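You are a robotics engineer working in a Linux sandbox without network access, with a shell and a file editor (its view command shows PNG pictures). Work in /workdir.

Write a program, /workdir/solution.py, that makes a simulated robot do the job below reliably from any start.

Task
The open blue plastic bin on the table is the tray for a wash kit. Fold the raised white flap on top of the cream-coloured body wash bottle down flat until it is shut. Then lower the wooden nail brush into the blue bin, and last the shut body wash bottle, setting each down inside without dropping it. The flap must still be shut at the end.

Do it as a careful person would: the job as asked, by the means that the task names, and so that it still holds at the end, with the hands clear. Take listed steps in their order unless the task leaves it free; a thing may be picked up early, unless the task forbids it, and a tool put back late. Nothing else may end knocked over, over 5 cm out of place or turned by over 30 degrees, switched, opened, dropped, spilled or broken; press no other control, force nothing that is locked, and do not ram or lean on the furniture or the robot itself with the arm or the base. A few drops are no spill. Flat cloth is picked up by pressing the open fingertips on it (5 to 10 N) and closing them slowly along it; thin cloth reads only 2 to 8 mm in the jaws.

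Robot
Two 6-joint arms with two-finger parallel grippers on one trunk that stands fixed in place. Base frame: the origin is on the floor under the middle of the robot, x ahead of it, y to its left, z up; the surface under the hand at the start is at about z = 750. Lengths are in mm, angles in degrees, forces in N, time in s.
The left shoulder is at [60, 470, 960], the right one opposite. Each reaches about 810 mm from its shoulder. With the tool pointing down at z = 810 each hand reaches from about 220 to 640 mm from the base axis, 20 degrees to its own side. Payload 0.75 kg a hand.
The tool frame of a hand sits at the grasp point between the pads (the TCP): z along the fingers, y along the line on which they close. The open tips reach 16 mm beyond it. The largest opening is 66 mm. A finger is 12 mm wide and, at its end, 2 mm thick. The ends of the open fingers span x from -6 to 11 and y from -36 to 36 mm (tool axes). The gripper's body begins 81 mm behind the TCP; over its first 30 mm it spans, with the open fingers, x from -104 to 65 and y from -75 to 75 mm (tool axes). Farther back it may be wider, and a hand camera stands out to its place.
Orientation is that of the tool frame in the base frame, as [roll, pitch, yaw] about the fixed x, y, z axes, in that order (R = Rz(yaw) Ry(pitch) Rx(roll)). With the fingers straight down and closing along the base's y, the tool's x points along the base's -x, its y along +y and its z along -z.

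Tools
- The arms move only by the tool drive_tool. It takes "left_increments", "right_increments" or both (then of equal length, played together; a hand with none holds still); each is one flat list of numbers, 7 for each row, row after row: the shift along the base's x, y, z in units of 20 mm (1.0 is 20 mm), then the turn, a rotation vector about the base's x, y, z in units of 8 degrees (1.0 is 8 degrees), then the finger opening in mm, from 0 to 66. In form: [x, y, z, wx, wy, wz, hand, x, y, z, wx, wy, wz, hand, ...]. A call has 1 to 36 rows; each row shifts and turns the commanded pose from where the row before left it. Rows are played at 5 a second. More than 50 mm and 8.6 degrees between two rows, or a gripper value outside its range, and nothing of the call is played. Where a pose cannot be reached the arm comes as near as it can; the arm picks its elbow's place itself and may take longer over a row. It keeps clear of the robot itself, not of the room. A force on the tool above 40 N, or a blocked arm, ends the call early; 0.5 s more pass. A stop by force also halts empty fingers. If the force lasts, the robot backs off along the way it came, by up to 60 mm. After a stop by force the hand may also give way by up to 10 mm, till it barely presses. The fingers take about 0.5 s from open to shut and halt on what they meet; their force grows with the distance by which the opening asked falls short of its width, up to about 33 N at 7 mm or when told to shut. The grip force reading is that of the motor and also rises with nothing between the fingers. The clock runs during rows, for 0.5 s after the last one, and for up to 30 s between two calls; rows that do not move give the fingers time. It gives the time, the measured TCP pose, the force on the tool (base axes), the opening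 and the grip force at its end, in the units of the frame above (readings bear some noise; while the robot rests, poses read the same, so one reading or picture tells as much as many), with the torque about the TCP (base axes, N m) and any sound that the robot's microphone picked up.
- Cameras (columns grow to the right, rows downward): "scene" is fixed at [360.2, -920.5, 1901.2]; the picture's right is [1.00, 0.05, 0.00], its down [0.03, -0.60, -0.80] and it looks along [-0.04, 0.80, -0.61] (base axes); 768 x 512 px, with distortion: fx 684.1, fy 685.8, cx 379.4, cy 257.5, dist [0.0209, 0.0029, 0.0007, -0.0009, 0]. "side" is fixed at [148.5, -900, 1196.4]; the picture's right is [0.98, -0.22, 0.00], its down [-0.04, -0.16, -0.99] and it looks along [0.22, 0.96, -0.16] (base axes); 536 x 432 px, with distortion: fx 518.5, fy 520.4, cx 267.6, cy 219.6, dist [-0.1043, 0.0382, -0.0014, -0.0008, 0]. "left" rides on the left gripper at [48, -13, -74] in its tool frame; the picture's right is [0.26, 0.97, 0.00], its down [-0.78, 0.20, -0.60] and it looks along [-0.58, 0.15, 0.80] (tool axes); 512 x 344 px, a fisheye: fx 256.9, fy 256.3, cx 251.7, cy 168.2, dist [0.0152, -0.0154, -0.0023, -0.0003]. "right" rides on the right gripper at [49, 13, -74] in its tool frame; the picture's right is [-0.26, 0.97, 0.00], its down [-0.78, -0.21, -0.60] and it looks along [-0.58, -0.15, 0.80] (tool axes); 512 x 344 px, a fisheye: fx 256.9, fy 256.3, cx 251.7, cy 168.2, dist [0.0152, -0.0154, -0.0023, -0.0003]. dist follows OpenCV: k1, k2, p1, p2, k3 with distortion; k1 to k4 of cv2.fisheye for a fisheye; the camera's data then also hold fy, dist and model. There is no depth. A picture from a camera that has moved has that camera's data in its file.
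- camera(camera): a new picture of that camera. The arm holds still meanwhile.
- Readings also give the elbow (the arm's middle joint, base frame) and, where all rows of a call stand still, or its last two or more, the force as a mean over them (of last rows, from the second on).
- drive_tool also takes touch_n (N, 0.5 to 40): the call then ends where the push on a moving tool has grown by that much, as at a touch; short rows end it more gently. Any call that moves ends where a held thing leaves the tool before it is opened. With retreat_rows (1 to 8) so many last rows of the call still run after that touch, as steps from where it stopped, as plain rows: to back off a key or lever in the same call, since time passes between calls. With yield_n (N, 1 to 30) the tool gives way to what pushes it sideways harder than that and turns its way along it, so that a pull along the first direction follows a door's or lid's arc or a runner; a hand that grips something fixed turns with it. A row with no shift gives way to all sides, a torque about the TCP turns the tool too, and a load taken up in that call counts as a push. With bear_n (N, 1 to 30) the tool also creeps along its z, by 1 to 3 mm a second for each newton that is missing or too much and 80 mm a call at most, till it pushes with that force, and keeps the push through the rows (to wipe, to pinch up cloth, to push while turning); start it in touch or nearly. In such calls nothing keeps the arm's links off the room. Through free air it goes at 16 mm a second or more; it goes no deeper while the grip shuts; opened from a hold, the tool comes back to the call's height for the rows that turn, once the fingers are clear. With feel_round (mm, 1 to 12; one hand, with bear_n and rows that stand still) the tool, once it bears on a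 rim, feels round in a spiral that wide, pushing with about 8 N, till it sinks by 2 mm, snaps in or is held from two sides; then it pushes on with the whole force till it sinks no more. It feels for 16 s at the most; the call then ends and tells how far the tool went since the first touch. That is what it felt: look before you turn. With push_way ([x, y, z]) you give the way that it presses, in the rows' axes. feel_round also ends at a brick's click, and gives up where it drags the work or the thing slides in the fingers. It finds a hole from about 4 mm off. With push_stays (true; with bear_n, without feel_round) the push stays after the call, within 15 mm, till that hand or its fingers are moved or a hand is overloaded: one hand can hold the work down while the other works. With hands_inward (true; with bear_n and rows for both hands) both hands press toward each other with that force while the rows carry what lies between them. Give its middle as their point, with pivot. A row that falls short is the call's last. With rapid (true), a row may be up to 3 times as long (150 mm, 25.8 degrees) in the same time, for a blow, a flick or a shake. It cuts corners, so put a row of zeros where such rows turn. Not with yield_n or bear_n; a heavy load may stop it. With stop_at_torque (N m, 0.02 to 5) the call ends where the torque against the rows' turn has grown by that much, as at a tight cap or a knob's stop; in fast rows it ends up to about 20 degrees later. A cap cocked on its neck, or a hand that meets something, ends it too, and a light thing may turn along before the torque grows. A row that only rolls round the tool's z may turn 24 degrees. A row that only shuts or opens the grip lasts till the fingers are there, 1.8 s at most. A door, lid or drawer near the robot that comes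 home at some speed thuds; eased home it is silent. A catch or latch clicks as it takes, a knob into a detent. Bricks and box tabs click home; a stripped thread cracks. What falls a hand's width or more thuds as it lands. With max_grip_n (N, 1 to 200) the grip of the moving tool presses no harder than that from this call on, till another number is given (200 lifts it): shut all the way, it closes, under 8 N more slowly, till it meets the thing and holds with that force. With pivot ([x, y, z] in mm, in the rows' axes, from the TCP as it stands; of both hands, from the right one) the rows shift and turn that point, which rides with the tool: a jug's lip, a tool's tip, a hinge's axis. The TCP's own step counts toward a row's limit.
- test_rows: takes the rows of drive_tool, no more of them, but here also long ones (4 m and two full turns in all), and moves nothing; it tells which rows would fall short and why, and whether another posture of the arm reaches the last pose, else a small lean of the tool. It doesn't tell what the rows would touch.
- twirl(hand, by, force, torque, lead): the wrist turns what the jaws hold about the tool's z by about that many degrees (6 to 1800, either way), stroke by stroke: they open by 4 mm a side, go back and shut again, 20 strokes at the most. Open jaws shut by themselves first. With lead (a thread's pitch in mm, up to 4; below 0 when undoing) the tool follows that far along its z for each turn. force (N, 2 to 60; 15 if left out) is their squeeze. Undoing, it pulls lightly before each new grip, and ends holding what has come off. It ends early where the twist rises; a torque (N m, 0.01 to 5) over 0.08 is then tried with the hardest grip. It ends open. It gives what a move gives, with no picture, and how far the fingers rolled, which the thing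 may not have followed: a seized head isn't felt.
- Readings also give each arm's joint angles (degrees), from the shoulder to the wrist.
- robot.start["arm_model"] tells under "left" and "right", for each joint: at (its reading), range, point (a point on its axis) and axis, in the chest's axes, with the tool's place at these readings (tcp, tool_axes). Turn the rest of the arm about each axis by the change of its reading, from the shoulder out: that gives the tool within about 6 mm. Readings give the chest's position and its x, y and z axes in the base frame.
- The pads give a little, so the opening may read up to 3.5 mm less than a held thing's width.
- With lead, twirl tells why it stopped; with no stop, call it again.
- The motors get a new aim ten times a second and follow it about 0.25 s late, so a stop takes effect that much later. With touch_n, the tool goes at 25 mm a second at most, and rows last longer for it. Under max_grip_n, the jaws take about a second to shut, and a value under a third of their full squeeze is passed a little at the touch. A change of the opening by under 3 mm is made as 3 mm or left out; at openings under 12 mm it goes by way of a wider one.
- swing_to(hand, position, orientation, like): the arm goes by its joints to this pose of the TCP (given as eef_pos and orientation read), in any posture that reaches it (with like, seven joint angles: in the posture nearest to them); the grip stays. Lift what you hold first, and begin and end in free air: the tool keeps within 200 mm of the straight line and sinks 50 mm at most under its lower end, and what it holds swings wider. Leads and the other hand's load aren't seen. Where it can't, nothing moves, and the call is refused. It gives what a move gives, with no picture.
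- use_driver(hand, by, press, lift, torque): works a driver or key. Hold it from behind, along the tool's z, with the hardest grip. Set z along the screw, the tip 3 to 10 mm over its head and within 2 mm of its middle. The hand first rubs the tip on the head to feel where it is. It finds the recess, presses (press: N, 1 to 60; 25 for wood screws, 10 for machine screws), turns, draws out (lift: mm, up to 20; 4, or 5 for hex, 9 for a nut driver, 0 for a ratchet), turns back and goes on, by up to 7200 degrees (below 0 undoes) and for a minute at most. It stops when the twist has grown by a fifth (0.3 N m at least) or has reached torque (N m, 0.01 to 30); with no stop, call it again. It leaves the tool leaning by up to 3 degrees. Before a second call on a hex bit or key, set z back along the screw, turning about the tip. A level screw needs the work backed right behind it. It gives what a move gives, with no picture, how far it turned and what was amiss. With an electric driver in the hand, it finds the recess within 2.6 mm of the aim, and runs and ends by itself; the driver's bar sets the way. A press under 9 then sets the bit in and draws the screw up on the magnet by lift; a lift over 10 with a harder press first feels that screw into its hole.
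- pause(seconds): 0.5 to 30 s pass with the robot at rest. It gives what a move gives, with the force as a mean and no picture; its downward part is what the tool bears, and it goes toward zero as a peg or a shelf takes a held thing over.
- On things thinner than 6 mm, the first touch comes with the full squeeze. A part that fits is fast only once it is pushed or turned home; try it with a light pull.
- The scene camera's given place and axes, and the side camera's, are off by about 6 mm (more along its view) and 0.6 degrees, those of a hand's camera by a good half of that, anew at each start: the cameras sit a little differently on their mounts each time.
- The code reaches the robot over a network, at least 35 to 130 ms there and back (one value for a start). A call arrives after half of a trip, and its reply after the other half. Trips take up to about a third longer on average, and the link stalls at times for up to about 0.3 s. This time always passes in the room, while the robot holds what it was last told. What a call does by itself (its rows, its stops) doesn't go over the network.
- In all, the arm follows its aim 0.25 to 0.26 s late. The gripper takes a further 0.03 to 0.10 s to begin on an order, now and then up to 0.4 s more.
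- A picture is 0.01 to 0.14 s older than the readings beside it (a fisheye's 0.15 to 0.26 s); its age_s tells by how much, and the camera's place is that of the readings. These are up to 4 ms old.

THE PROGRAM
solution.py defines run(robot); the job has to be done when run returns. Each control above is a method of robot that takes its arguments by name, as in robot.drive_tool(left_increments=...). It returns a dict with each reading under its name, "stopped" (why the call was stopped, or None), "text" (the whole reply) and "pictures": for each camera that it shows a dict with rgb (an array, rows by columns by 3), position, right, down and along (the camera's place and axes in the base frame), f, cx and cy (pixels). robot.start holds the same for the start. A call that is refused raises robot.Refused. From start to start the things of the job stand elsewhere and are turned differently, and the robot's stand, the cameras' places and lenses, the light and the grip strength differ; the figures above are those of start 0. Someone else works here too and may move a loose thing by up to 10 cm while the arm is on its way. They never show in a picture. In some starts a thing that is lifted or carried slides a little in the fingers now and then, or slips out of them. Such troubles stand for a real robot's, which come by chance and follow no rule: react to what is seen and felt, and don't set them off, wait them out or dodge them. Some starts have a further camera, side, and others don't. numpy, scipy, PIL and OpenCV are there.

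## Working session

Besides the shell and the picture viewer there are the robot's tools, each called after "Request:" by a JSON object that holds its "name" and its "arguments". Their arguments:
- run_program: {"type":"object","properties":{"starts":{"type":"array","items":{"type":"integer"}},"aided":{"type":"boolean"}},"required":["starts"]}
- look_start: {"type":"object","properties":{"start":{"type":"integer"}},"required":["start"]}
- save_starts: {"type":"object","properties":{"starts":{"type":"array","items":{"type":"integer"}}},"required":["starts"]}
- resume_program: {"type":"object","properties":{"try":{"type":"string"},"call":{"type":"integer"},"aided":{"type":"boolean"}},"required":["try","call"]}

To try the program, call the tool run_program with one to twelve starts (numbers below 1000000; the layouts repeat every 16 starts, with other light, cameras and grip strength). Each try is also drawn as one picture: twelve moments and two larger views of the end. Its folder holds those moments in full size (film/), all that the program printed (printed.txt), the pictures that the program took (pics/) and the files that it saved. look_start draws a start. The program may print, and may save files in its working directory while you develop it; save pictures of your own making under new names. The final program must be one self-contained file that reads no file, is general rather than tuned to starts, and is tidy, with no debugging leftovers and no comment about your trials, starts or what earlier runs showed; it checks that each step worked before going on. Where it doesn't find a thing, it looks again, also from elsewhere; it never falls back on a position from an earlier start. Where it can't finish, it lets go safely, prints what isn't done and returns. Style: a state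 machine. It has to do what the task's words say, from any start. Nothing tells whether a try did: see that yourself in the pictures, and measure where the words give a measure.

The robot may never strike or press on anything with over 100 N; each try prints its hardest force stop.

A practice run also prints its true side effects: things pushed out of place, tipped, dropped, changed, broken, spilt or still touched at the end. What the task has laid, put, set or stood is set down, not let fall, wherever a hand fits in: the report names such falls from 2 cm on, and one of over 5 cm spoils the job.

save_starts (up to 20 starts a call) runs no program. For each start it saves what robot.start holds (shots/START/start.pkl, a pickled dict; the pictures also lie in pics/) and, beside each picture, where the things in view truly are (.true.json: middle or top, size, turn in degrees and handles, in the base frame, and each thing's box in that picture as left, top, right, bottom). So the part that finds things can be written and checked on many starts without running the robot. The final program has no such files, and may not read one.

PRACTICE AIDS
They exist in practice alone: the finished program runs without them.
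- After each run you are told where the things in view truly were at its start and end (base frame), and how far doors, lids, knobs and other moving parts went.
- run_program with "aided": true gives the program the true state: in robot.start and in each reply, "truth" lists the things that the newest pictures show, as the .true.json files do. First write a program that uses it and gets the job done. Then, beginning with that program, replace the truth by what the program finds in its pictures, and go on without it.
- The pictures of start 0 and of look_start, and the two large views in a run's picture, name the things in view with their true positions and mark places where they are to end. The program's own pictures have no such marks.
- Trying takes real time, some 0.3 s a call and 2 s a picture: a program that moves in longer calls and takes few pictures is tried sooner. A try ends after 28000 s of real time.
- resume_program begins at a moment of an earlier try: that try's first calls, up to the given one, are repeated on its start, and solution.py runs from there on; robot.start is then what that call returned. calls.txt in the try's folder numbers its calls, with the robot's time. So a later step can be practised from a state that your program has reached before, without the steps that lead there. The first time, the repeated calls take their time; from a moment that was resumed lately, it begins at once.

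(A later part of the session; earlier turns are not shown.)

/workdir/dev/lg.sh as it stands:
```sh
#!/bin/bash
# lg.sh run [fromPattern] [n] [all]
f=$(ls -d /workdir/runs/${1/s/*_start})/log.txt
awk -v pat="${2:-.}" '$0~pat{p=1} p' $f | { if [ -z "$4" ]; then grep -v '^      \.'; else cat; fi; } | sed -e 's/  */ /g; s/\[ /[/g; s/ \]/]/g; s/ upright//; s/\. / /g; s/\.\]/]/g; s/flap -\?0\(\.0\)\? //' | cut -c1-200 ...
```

```bash
cd /workdir/dev; ls; wc -l p*.py; ./lg.sh 018s34 'PICK bottle' 70
```

```text
X.pkl
__pycache__
an1.py
an2.py
an3.py
an4.py
an5.py
an6.py
an7.py
build.py
calib.py
calib2.py
chk.py
crop.py
data.py
dbg.py
ed.py
fing.pkl
kin0.py
lg.sh
lib.py
mont.py
old_p2.py
old_p3.py
ov0.py
ov1.py
ov2.py
p1_geom.py
p2_models.py
p3_fit.py
p4_arm.py
p5_plan.py
p6_job.py
sab.txt
show.py
t1.py
t10.py
t11.py
t12.py
t13.py
t2.py
t3.py
t4.py
t5.py
t6.py
t7.py
t8.py
t9.py
xlib.py
   83 p1_geom.py
  156 p2_models.py
  297 p3_fit.py
  296 p4_arm.py
  338 p5_plan.py
  484 p6_job.py
 1654 total
PICK bottle call 117 t 223
 transfer right bottle [380 -100 750] 45 [-79.9 0 0 0] [0 0 0 0 0] cost [0] [5.1]
 see#18 bottle z1012 s0.90 sh1.00 [316.1 -217.5 750] yaw 171 lean [-0.6 -0.7 0] rise -0.5 err [-3.9 2.5] 3.0
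 see#19 bottle z984 s0.89 sh1.00 [316.4 -218.7 750] yaw 172 lean [-0.6 -0.5 0] rise -0.4 err [-3.6 1.3] 3.6
 see#20 bottle z919 s0.83 sh0.97 [316.4 -219.8 750] yaw -8 lean [-0.7 -0.3 0] rise -0.3 err [-3.6 0.2] 3.8
PLACE bottle call 129 t 262
SET_DOWN bottle call 129 t 262
PICK bottle call 142 t 282
 transfer left bin [571.8 153.5 750] -20 [259.7 35.8 0 0] [18.1 49.6 89.9 0 0] cost [1.6] [0.4]
 see#21 bottle z1003 s0.56 sh1.00 [382.1 -109 750] yaw 46 flap 114 lean [3.2 -2.5 -3.2] rise -6.1 err [-2.9 -1] 4.4
 see#22 bottle z970 s0.56 sh0.64 [383.7 -104.6 750] yaw 53 flap 112 lean [3.4 -2.7 -3.2] rise -4.5 err [-1.3 3.4] 11.1
 see#23 bottle z918 s0.48 sh0.67 [384.5 -105.2 750] yaw 52 flap 110 lean [3.3 -2.5 -3.2] rise -4.4 err [-0.5 2.8] 10.5
PLACE bottle call 157 t 314
 see#24 bin z1089 s0.50 sh0.16 [569 158.1 750] yaw -20 lean [4.1 -0.5 -3.2] rise -3.0 err [-6 1.1] -1.0
 see#25 bin z1071 s0.55 sh0.19 [569.7 157.3 750] yaw -21 lean [3.9 -0.9 -3.2] rise -3.0 err [-5.3 0.3] -1.7
 see#26 bin z1076 s0.40 sh0.12 [568.9 158.9 750] yaw -19 lean [4 0.7 -3.2] rise -4.3 err [-6.1 1.9] 0.4
 plan left bin [18.6 49.6 89.9 0 0] 0.6
SET_DOWN bottle call 164 t 322
FOLD None call 179 t 342
 stance left [0.9 10.4 30]
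 see#27 bottle z1025 s0.46 sh0.92 [612.8 188.9 754] yaw 60 flap 113 lean [4.6 -0 -3.2] rise -5.1 err [-4.2 5.9] 1.0
 see#28 bottle z1006 s0.45 sh0.76 [619.1 182.5 754] yaw 61 flap 112 lean [4.9 -1.5 -3.2] rise -9.0 err [2.1 -0.5] 1.8
 see#29 bottle z1002 s0.50 sh0.74 [618.7 185.5 754] yaw 64 flap 106 lean [4.8 -1.9 -3.2] rise -12.4 err [1.7 2.5] 4.7
 see#30 bottle z1005 s0.76 sh0.64 [618.2 189.7 754] yaw 59 lean [4.8 -1.6 -3.2] rise -8.1 err [1.2 6.7] -0.4
PRESS None call 197 t 369
 stance left [0 2.8 30]
 see#31 bottle z1002 s0.86 sh1.00 [616.6 183.8 754] yaw 60 flap 3 lean [3.5 -0.9 -3.2] rise -2.3 err [-0.4 0.8] 0.6
 see#32 bottle z1000 s0.87 sh1.00 [615.8 183.7 754] yaw 58 lean [3.4 -0.6 -3.2] rise -2.3 err [-1.2 0.7] -0.8
 see#33 bottle z1012 s0.87 sh0.94 [615.5 184.7 754] yaw 58 flap 1 lean [3.6 -0.5 -3.2] rise -3.1 err [-2.5 1.7] -0.9
 ** SETBACK Setback('the flap has not clicked shut')
RECOVER None call 236 t 420
PRESS None call 236 t 420
 stance left [0.4 2 30]
 see#34 bottle z1002 s0.89 sh0.99 [616.3 184.1 754] yaw 58 lean [3.5 -0.7 -3.2] rise -2.4 err [-1.7 1.1] -0.5
 !! moved body wash bottle [619.0, 182.0, 842.0] -> [616.0, 183.0, 842.0] yaw 59.0 59.0 tilt 1
 see#35 bottle z1008 s0.86 sh0.99 [616.4 183.2 754] yaw 58 flap 1 lean [3.5 -0.8 -3.2] rise -2.3 err [-1.6 1.2] -0.7
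INSPECT None call 273 t 464
 see#36 bin z1043 s0.83 sh0.89 [573 155.8 750] yaw -20 lean [3.2 -1 -3.2] rise -0.7 err [-2 -1.2] -0.9
 see#37 bottle z1044 s0.71 sh0.96 [614.2 181.4 754] yaw 59 flap 92 lean [3.5 -0.7 -3.2] rise -3.7 err [-3.8 -0.6] -0.1
FOLD None call 275 t 471
 stance left [0.4 0.6 30]
 see#38 bottle z1012 s0.82 sh1.00 [614.7 182.2 754] yaw 58 lean [3.5 -0.5 -3.2] rise -2.7 err [-3.3 0.2] -0.8
 see#39 bottle z1004 s0.98 sh0.90 [616.4 183.8 754] yaw 57 lean [3.5 -0.7 -3.2] rise -3.0 err [-1.6 1.8] -2.0
 see#40 bottle z1005 s1.00 sh0.90 [616.4 183.8 754] yaw 57 lean [3.5 -0.7 -3.2] rise -3.7 err [-1.6 1.8] -1.9
PRESS None call 285 t 493
 stance left [0.5 -4.6 30]
 see#41 bottle z1002 s0.64 sh0.91 [615.9 184.1 754] yaw 56 flap 5 lean [3.7 -1 -3.2] rise -0.3 err [-2.1 2.1] -3.0
 see#42 bottle z1013 s0.60 sh0.87 [616.9 185 754] yaw 56 flap 5 lean [3.9 -1 -3.2] rise -0.2 err [-1.1 3] -2.8
 ** SETBACK Setback('the flap has not clicked shut')
RECOVER None call 318 t 538
PRESS None call 318 t 538
 stance left [0.5 4.4 30]
 see#43 bottle z1001 s0.88 sh0.97 [616.9 183 754] yaw 58 flap 1 lean [3.5 -0.8 -3.2] rise -1.4 err [-1.1 1] -0.7
 see#44 bottle z1016 s0.88 sh0.96 [616 183.5 754] yaw 58 flap 1 lean [3.6 -0.7 -3.2] rise -2.2 err [-2 2.5] -0.9
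 ** SETBACK Setback('the flap has not clicked shut')
RECOVER None call 354 t 587
PRESS None call 354 t 587
 stance left [0.1 2.3 30]
 see#45 bottle z1000 s0.87 sh0.99 [616.7 182.8 754] yaw 59 lean [3.5 -0.8 -3.2] rise -2.0 err [-1.3 1.8] -0.4
 see#46 bottle z1010 s0.85 sh0.94 [616.5 183.1 754] yaw 58 flap 1 lean [3.5 -0.7 -3.2] rise -2.8 err [-1.5 2.1] -1.1
 ** SETBACK Setback('the flap has not clicked shut')
RECOVER None call 392 t 633
PRESS None call 392 t 633
 stance left [0.6 -2.9 30]
 see#47 bottle z1001 s0.62 sh0.90 [616.6 183.3 754] yaw 57 flap 1 lean [3.6 -0.9 -3.2] rise -1.5 err [-1.4 2.3] -2.4
 see#48 bottle z1012 s0.59 sh0.92 [616.9 184.3 754] yaw 57 lean [3.9 -1 -3.2] rise -2.0 err [-1.1 3.3] -2.0
 ** SETBACK Setback('the flap has not clicked shut')
RECOVER None call 425 t 679
PRESS None call 425 t 679
 stance left [0.5 -4.6 30]
```

```bash
cd /workdir/dev; cat p6_job.py
```

```text
# ---------------------------------------------------------------- the job

RAISED_FLAP, SPRUNG_FLAP, NEARLY_FLAT = 110.0, 30.0, 22.0
SURE, PLAUSIBLE = 0.45, 0.22  # scores of a fit
RELAY_COST = 8.0  # what it counts to set a thing down on its way and take it anew
MOST_SETBACKS = 14


class State(Enum):
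    DECIDE = auto()
    SEARCH = auto()
    FOLD = auto()
    PRESS = auto()
    PICK = auto()
    PLACE = auto()
    INSPECT = auto()
    RECOVER = auto()
    RELEASE = auto()
    END = auto()


class Job:
    """The state machine. Each state's method does one step, checks it, and returns the next state."""

    def __init__(self, robot):
        self.robot = robot
        self.arms = [Arm(robot, side) for side in SHOULDERS]
        self.arm = None
        self.room_views = {name: View(picture) for name, picture in robot.start["pictures"].items()
                           if name not in SHOULDERS}
        self.view = None
        self.things, self.lost, self.visited = {}, {}, []
        self.latched = False
        self.unchecked = None  # the thing that has been set into the bin but not yet seen there
        self.target = self.transfer = self.grip = self.drop = None
        self.handled, self.relayed = set(), set()
        self.presses = self.setbacks = 0

    def run(self):
        steps = {State.DECIDE: self.decide, State.SEARCH: self.search, State.FOLD: self.fold,
                 State.PRESS: self.press, State.PICK: self.pick, State.PLACE: self.place,
                 State.INSPECT: self.inspect, State.RECOVER: self.recover, State.RELEASE: self.release}
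        state = State.DECIDE
        while state is not State.END:
            try:
                state = steps[state]()
            except (Setback, self.robot.Refused) as trouble:
                print(f"{state.name.lower()}: {trouble}")
                if isinstance(trouble, Slipped):
                    self.forget(self.target, self.arm.position)
                self.setbacks += 1
                if state is State.RECOVER:
                    state = State.RELEASE
                else:
                    state = State.RECOVER if self.setbacks <= MOST_SETBACKS + 4 or self.holding() else State.END
        self.report()

    def report(self):
        undone = [] if self.latched else ["the flap is not known to be shut"]
        undone += [f"the {name} is not in the bin" for name in ("brush", "bottle") if not self.stowed(name)]
        print("Not done: " + "; ".join(undone) if undone else "The flap is shut, and brush and bottle are in the bin.")

    # ---- what is known

    def others(self, name):
        return [thing for thing in self.things.values() if thing.name != name]

    def holding(self):
        return bool(self.arm and self.arm.held_width)

    def in_bin(self, thing):
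        return bool(thing) and "bin" in self.things and inside_bin(self.things["bin"], thing.foot)

    def stowed(self, name):
        return self.in_bin(self.things.get(name))

    def forget(self, name, near=None):
        """Mark a thing as lost, to be sought first near its last place or the given one."""
        if name in self.things:
            thing = self.things.pop(name)
            self.lost[name] = thing if near is None else replace(thing, foot=np.array([*near[:2], TABLE_Z]))

    def models(self, name):
        """The ways in which the named thing may be found."""
        unseen = Thing(name, TABLE_Z * UP, flap=RAISED_FLAP * (name == "bottle"))
        model = self.things.get(name) or self.lost.get(name) or unseen
        models = [model]
        if name in self.lost and name not in self.things:
            models = [replace(model, rest=rest) for rest in ["upright"] + FALLEN_RESTS[name]]
        if name == "bottle" and not self.latched and model.flap < 100:
            return models + [replace(model, rest="upright", flap=RAISED_FLAP)]
        return [guise for model in models for guise in model.guises()] if name == "brush" else models

    def note(self, fit):
        """Take over a fit from the working hand's camera; tells how far the thing is from where it was thought."""
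        thing, known = fit.thing, self.things.get(fit.thing.name) or self.lost.get(fit.thing.name)
        if known and (thing.name == "brush" or thing.name == "bottle" and thing.rest == "upright" and thing.flap < 40):
            thing = replace(thing, yaw=known.yaw + wrap(thing.yaw - known.yaw, 180))
        if known and thing.name == "bin":
            turned = wrap(thing.yaw - known.yaw, 180)
            for content in self.others("bin"):
                if inside_bin(known, content.foot):
                    self.things[content.name] = replace(content, yaw=content.yaw + turned,
                                                        foot=thing.foot + spin(turned) @ (content.foot - known.foot))
        if thing.name == "bottle" and self.latched:
            self.latched = thing.flap < SPRUNG_FLAP or thing.rest != "upright"
            thing = replace(thing, flap=0.0) if self.latched else thing
        shift = np.linalg.norm(thing.foot - known.foot) if known else np.inf
        if shift > 20:
            self.visited.append(thing)
        self.things[thing.name] = thing
        self.arm.learn(fit)
        return shift

    # ---- looking

    def use(self, arm):
        """Make this the working arm, once the other one is out of the way. With None, both arms make way."""
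        for other in self.arms:
            if other is not arm:
                other.park()
        self.arm = arm

    def survey(self):
        """Take new pictures of the room, with both arms out of the way."""
        self.use(None)
        self.room_views = {name: View(self.robot.camera(camera=name)["pictures"][name]) for name in self.room_views}

    def sight(self, expected, trust):
        """The best fit of a thing in a new picture of the working hand's camera."""
        self.view = self.arm.view()
        return self.identify(expected, trust)

    def identify(self, expected, trust):
        """The best fit of a thing in the latest picture. A fit within trust mm of the expected place counts more."""
        name, view = expected.name, copy.copy(self.view)
        for other in self.others(name):
            if not (self.arm.load and other.name == self.target):
                parts = screens(other, expected, view.position)
                view.hide([as_read(view, view.guess(other), part) for part in parts], 3)
        if name != "bin" and self.in_bin(expected):
            view.shade(name, [as_read(view, view.guess(expected), part) for part in self.things["bin"].parts()])
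        fit = best_of(track(view, guise) for guise in expected.guises())
        rivals = [] if self.arm.load else find(view, self.models(name), expected.foot, 140)[:1]
        if fit.score < SURE:
            rivals += [track(view, replace(expected, foot=foot)) for foot in expected.foot + oval(25, 25, 0, count=6)]
        if rivals and best_of(rivals).score > fit.score + 0.03:
            fit = best_of(rivals + [track(view, guise) for guise in best_of(rivals).thing.guises()])
        if name == "bin" and not self.arm.load:
            reverse = track(view, replace(fit.thing, yaw=wrap(fit.thing.yaw + 180)))
            fit = reverse if reverse.score > fit.score + 0.02 * (name in self.things) else fit
            if fit.score > SURE and fit.shown > 0.6:
                fit = self.untwist(view, fit)
        as_expected = np.linalg.norm(fit.thing.foot - expected.foot) < trust and not self.arm.load
        return replace(fit, score=fit.score + 0.17 * as_expected)

    def untwist(self, view, fit):
        """Find once how far the hand is turned about the vertical, from the bin's yaw as the fixed cameras see it."""
        if self.arm.waist_lean[2]:
            return fit
        room = best_of(track(other, fit.thing) for other in self.room_views.values())
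        twist = wrap(room.thing.yaw - fit.thing.yaw)
        if room.score < SURE or abs(twist) > 11:
            return fit
        self.arm.waist_lean = self.arm.waist_lean + twist * UP
        foot = view.pivot + spin(twist) @ (fit.thing.foot - view.pivot)
        lean = turn_of(spin(twist) @ turn(fit.lean))
        return refine(view, Fit(replace(fit.thing, foot=foot, yaw=room.thing.yaw), lean, fit.rise), FINE)

    def look_from_afar(self, thing, trust, margin, wish, lowest=FREE_HEIGHT, over_point=None, also=()):
        """The fit of a thing where it should be, sought from new angles until it shows well; or None."""
        room = Room([], self.visited + [thing] * (trust > 0))
        for attempt, swing in enumerate((0, 40, -40)):
            turned = spin(swing) @ wish
            pose = look_pose(self.arm, [thing, *also], room, margin + 20 * attempt, lowest, turned, over_point)
            self.arm.travel(*pose, lowest, tolerance=15.0)
            fit = self.sight(thing, trust)
            if fit.score > SURE and fit.shown > (0.2 if self.arm.load else 0.5):
                return fit
            if fit.score > PLAUSIBLE + 0.1 and np.linalg.norm(fit.thing.foot - thing.foot) > trust:
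                thing, trust = fit.thing, 0.0
            elif fit.score < PLAUSIBLE and (attempt or not trust):
                break
        return None

    def revisit(self, name, wish, **options):
        """Look at a known thing again, and once more if it has moved; tells whether it was seen at rest."""
        for _ in range(3):
            fit = self.look_from_afar(self.things[name], 25.0, 0 if self.arm.load else 12, wish, **options)
            if not fit:
                break
            if self.note(fit) < 20:
                return True
        return False

    def confirm(self, name, wish, **options):
        if not self.revisit(name, wish, **options):
            self.forget(name)
            raise Setback(f"the {name} is not where it was")

    def unmoved(self, thing):
        """Whether a fixed camera shows the thing just as it did before."""
        for name, before in self.room_views.items():
            old, new = track(before, thing), track(View(self.robot.camera(camera=name)["pictures"][name]), thing)
            if min(old.score, new.score) > SURE - 0.1 and np.linalg.norm(new.thing.foot - old.thing.foot) < 8:
                return np.linalg.norm(new.thing.foot - thing.foot) < 45
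        return False

    def look_closely(self, name):
        """Look from where the hand is; tells how far the thing is from where it was thought."""
        fit = self.sight(self.things[name], 15.0)
        if fit.score < SURE:
            self.forget(name)
            raise Setback(f"the {name} does not show from close by")
        return self.note(fit)

    def line_up(self, name, pose_for):
        """Go to a pose near the thing, and follow it until a picture shows it where it was thought."""
        for _ in range(4):
            before = self.things[name]
            position, rotation = pose_for(before)
            if np.linalg.norm((position - self.arm.position)[:2]) < 25 and self.arm.position[2] < position[2] + 40:
                self.arm.move(position, rotation, 4.0)
            else:
                self.arm.travel(position, rotation, FREE_HEIGHT)
            shift = self.look_closely(name)
            if shift > 25 or abs(self.things[name].flap - before.flap) > 25:
                raise Setback(f"the {name} is not as it was")
            if shift < 6:
                return
        raise Setback(f"the {name} does not keep its place")

    def leads(self, name):
        """Fits of the named thing that are worth a closer look: its last place, then what the cameras suggest."""
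        if name in self.lost:
            yield Fit(self.lost[name], np.zeros(3))
        if self.setbacks:
            self.survey()
        area = (self.lost[name].foot, 300) if name in self.handled else ((450, 0), 700)
        fits = [fit for view in self.room_views.values() for fit in find(view, self.models(name), *area)]
        yield from (fit for fit in best_apart(fits)[:3] if fit.score > PLAUSIBLE)
        for arm in self.arms:
            for inward, pitch in ((50, 10), (50, 35), (80, 25), (15, 10), (15, 35)):
                self.use(arm)
                bearing = -np.sign(arm.shoulder[1]) * inward
                position = arm.shoulder + spin(bearing) @ [220 + inward + 2 * pitch, 0, 130]
                arm.travel(position, attitude(bearing, pitch), FREE_HEIGHT, 20.0)
                fits = find(arm.view(), self.models(name), *area)
                yield from (fit for fit in fits[:1] if fit.score > PLAUSIBLE + 0.1)

    # ---- states

    def decide(self):
        if self.setbacks > MOST_SETBACKS:
            self.use(None)
            return State.END
        self.target = next((name for name in ("bottle", "bin", "brush") if name not in self.things), None)
        if self.target:
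            return State.SEARCH
        if self.things["bottle"].flap > NEARLY_FLAT:
            return State.FOLD
        if not self.latched:
            return State.PRESS
        if self.unchecked:
            return State.INSPECT
        self.target = next((name for name in ("brush", "bottle") if not self.stowed(name)), None)
        if self.target:
            return State.PICK
        self.use(None)
        return State.END

    def search(self):
        name = self.target
        for lead in self.leads(name):
            foot = lead.thing.foot
            self.use(min(self.arms, key=lambda arm: arm.distance(foot) - 60 * (arm is self.arm)))
            fit = self.look_from_afar(lead.thing, 45.0 * (lead.score > SURE), 45, attitude(self.arm.bearing(foot)))
            if fit:
                self.note(fit)
                return State.DECIDE
        if name != "bin" and self.in_bin(self.lost.get(name)):
            print(f"The {name} was left in the bin and shows nowhere else.")
            self.things[name] = self.lost[name]
            return State.DECIDE
        self.setbacks += 4
        raise Setback(f"the {name} is not found")

    def take_stance(self):
        """Choose the arm and its stance for work on the flap."""
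        if self.things["bottle"].rest != "upright":
            raise Setback("the bottle has fallen over with its flap open")
        plans = {arm: plan_sweep(arm, self.things["bottle"], self.others("bottle")) for arm in self.arms}
        arm = min(plans, key=lambda arm: plans[arm][1] - (arm is self.arm))
        if plans[arm][1] > UNFIT:
            raise Setback("the flap is out of reach")
        self.use(arm)
        return arm, plans[arm][0]

    def fold(self):
        """Carry the flap over with one open finger, along the arc of its hinge, so that the bottle stays put."""
        arm, stance = self.take_stance()
        self.confirm("bottle", sweep_poses(self.things["bottle"], [90], stance)[0][1])

        def above_start(bottle):
            position, rotation = sweep_poses(bottle, [bottle.flap + 25], stance)[0]
            return arm.raised(position, rotation, bottle.foot[2] + 250), rotation

        self.line_up("bottle", above_start)
        bottle, clicks = self.things["bottle"], arm.clicks
        start, *arc = sweep_poses(bottle, np.linspace(bottle.flap + 25, 12, int(bottle.flap / 16) + 3), stance)
        arm.move(*start)
        for pose in arc:
            arm.follow([pose], 8.0)
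        arm.lift(bottle.foot[2] + 250)
        self.things["bottle"] = replace(bottle, flap=10.0)
        self.latched = arm.clicks > clicks
        self.look_closely("bottle")
        if self.things["bottle"].flap > NEARLY_FLAT:
            raise Setback("the flap is still up")
        return State.DECIDE

    def press(self):
        """Press the front of the flap down with the shut fingertips until it clicks."""
        arm, stance = self.take_stance()

        def above_flap(bottle, height=48):
            rotation = sweep_poses(bottle, [0], stance)[0][1]
            position = bottle.to_base([0, -11, FLAP_TOP]) - TIP_LENGTH * rotation[:, 2]
            return arm.raised(position, rotation, position[2] + height), rotation

        self.line_up("bottle", above_flap)
        arm.set_opening(0.0)
        arm.move(*above_flap(self.things["bottle"], 14), tolerance=2.0)
        clicks = arm.clicks
        firm = arm.press_down(32.0, 27.0, lambda: arm.clicks > clicks)
        arm.shift(20 * UP)
        arm.lift(self.things["bottle"].foot[2] + 250)
        arm.set_opening(WIDE_OPEN)
        self.latched = arm.clicks > clicks
        self.look_closely("bottle")
        # A flap that is shut already gives no click: it then has to look flat after each firm press.
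        self.presses += 1
        self.latched |= firm and self.things["bottle"].flap < 3 * min(self.presses, 4)
        if not self.latched:
            raise Setback("the flap has not clicked shut")
        self.handled.add("bottle")
        return State.DECIDE

    def plan_transfer(self):
        """Plan to take the target to the bin, or first to a spot from where that is easier."""
        thing, others, tray = self.things[self.target], self.others(self.target), self.things["bin"]
        *plan, cost = best_transfer(self.arms, thing, others, tray)
        worst = cost
        if cost > RELAY_COST + 6 and (cost > UNFIT or thing.name not in self.relayed):
            self.survey()
            for spot in bare_spots(self.room_views["scene"], list(self.things.values()), self.arms):
                for yaw in range(0, 180, 45):
                    site = replace(thing, foot=spot, yaw=yaw)
                    *first_leg, first = best_transfer(self.arms, thing, others, site)
                    second = best_transfer(self.arms, site, others, tray)[3]
                    if first + second + RELAY_COST < cost:
                        plan, cost, worst = first_leg, first + second + RELAY_COST, max(first, second)
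        if worst > UNFIT:
            raise Setback(f"there is no way to bring the {thing.name} to the bin")
        self.transfer, self.grip, self.drop = plan

    def pick(self):
        name = self.target
        self.plan_transfer()
        arm, site = self.transfer.arm, self.transfer.site
        self.use(arm)
        if site.name == "bin" and not arm.waist_lean[2]:
            self.confirm("bin", attitude(arm.bearing(site.foot)))
            site = self.things["bin"]
        before = self.things[name]
        self.confirm(name, one(self.transfer.pick_poses(self.grip[None]))[1])
        if np.linalg.norm(self.things[name].foot - before.foot) > 35:
            raise Setback(f"the {name} has moved")
        transfer = self.transfer = Transfer(arm, self.things[name], self.others(name), site)
        self.grip, self.drop, cost = transfer.plan()
        if cost > UNFIT:
            raise Setback(f"the {name} is out of this arm's reach")
        grips = self.grip[None]

        def approach(thing):
            transfer.thing = thing
            return one(transfer.approach_poses(grips))

        self.line_up(name, approach)
        transfer.thing = self.things[name]
        position, rotation = one(transfer.pick_poses(grips))
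        arm.move(position - 22 * rotation[:, 2], rotation, 4.0)
        arm.move(position, rotation, 4.0)
        if self.look_closely(name) > 12:
            raise Setback(f"the {name} has moved")
        transfer.thing = self.things[name]
        position, rotation = one(transfer.pick_poses(grips))
        if np.linalg.norm(position - arm.position) > 2:
            arm.move(position, rotation, 2.0)
        arm.set_opening(0.0)
        if not transfer.widths[0] < arm.width < transfer.widths[1]:
            raise Setback(f"the fingers have missed the {name}")
        arm.held_width = arm.width
        self.handled.add(name)
        parts = replace(transfer.thing, foot=np.zeros(3), yaw=0.0).parts()
        arm.load = [transfer.in_hand(part, grips)[0] for part in parts]
        arm.lift(transfer.height)
        return State.PLACE

    def place(self):
        arm, name = self.arm, self.target
        if self.transfer.site.name == "bin":
            position, rotation = one(self.transfer.drop_poses(self.grip[None], self.drop[None]))
            known = dict(self.things)
            if not self.revisit("bin", rotation, lowest=self.transfer.height, over_point=position):
                self.things = known  # the load hides too much of the bin
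                if not self.unmoved(known["bin"]):
                    self.forget("bin")
                    raise Setback("the bin is not where it was")
            transfer = Transfer(arm, self.transfer.thing, self.others(name), self.things["bin"])
            drop, cost = transfer.plan_drop(self.grip, self.drop)
            if cost > UNFIT:
                raise Setback(f"there is no room for the {name}")
            self.set_down(transfer, drop, 14.0)
            self.unchecked = name
        else:
            self.relayed.add(name)
            self.set_down(self.transfer, self.drop, 14.0)
        return State.DECIDE

    def set_down(self, transfer, drop, highest):
        """Lower the held thing until a support is felt, at most highest mm too early; then let go and draw back."""
        arm, name = self.arm, self.target
        position, rotation = one(transfer.drop_poses(self.grip[None], drop[None]))
        arm.travel(arm.raised(position, rotation, position[2] + 45), rotation, transfer.height, tolerance=(4, 4, 12))
        arm.move(arm.raised(position, rotation, position[2] + 22), rotation, tolerance=(3.5, 3.5, 12))
        if not arm.press_down(55.0, 3.5) or arm.position[2] > position[2] + highest:
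            raise Setback(f"the {name} does not come to rest where it should")
        self.things[name] = transfer.dropped(drop)
        arm.draw_back(WIDE_OPEN if name == "bottle" else arm.width + 20)

    def inspect(self):
        """See the thing that was last set into the bin rest there."""
        name, self.unchecked = self.unchecked, None
        for swing in (0, 70, -70):
            wish = attitude(self.arm.bearing(self.things["bin"].foot) + swing)
            self.confirm("bin", wish, also=[self.things[name]])
            fit = self.identify(self.things[name], 30.0)
            if fit.score > SURE:
                self.note(fit)
                return State.DECIDE
        self.forget(name)
        raise Setback(f"the {name} does not show in the bin")

    def recover(self):
        """Set back what the hand still holds, and bring it up into free air with open fingers."""
        arm = self.arm
        if self.holding():
            thing = self.transfer.thing
            back = Transfer(arm, thing, self.others(thing.name), thing)
            self.set_down(back, np.array([*back.middle[:2], 0, self.grip[3], 0]), np.inf)
            self.unchecked = "brush" if self.stowed("brush") else None
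        elif arm:
            arm.draw_back(arm.width + 20 if arm.width > 10 else arm.opening)
        return State.DECIDE

    def release(self):
        """As a last resort, lower what the hand holds onto whatever is below, and let go there."""
        arm = self.arm
        if self.holding():
            try:
                arm.press_down(400.0, 5.0)
            finally:
                self.forget(self.target, arm.position)
                arm.set_opening(WIDE_OPEN)
        arm.aim = turn(np.degrees(np.cross(UP, arm.rotation[:, 2]))) @ arm.rotation  # fingers about straight down
        arm.draw_back(WIDE_OPEN)
        return State.DECIDE


def run(robot):
    Job(robot).run()
```

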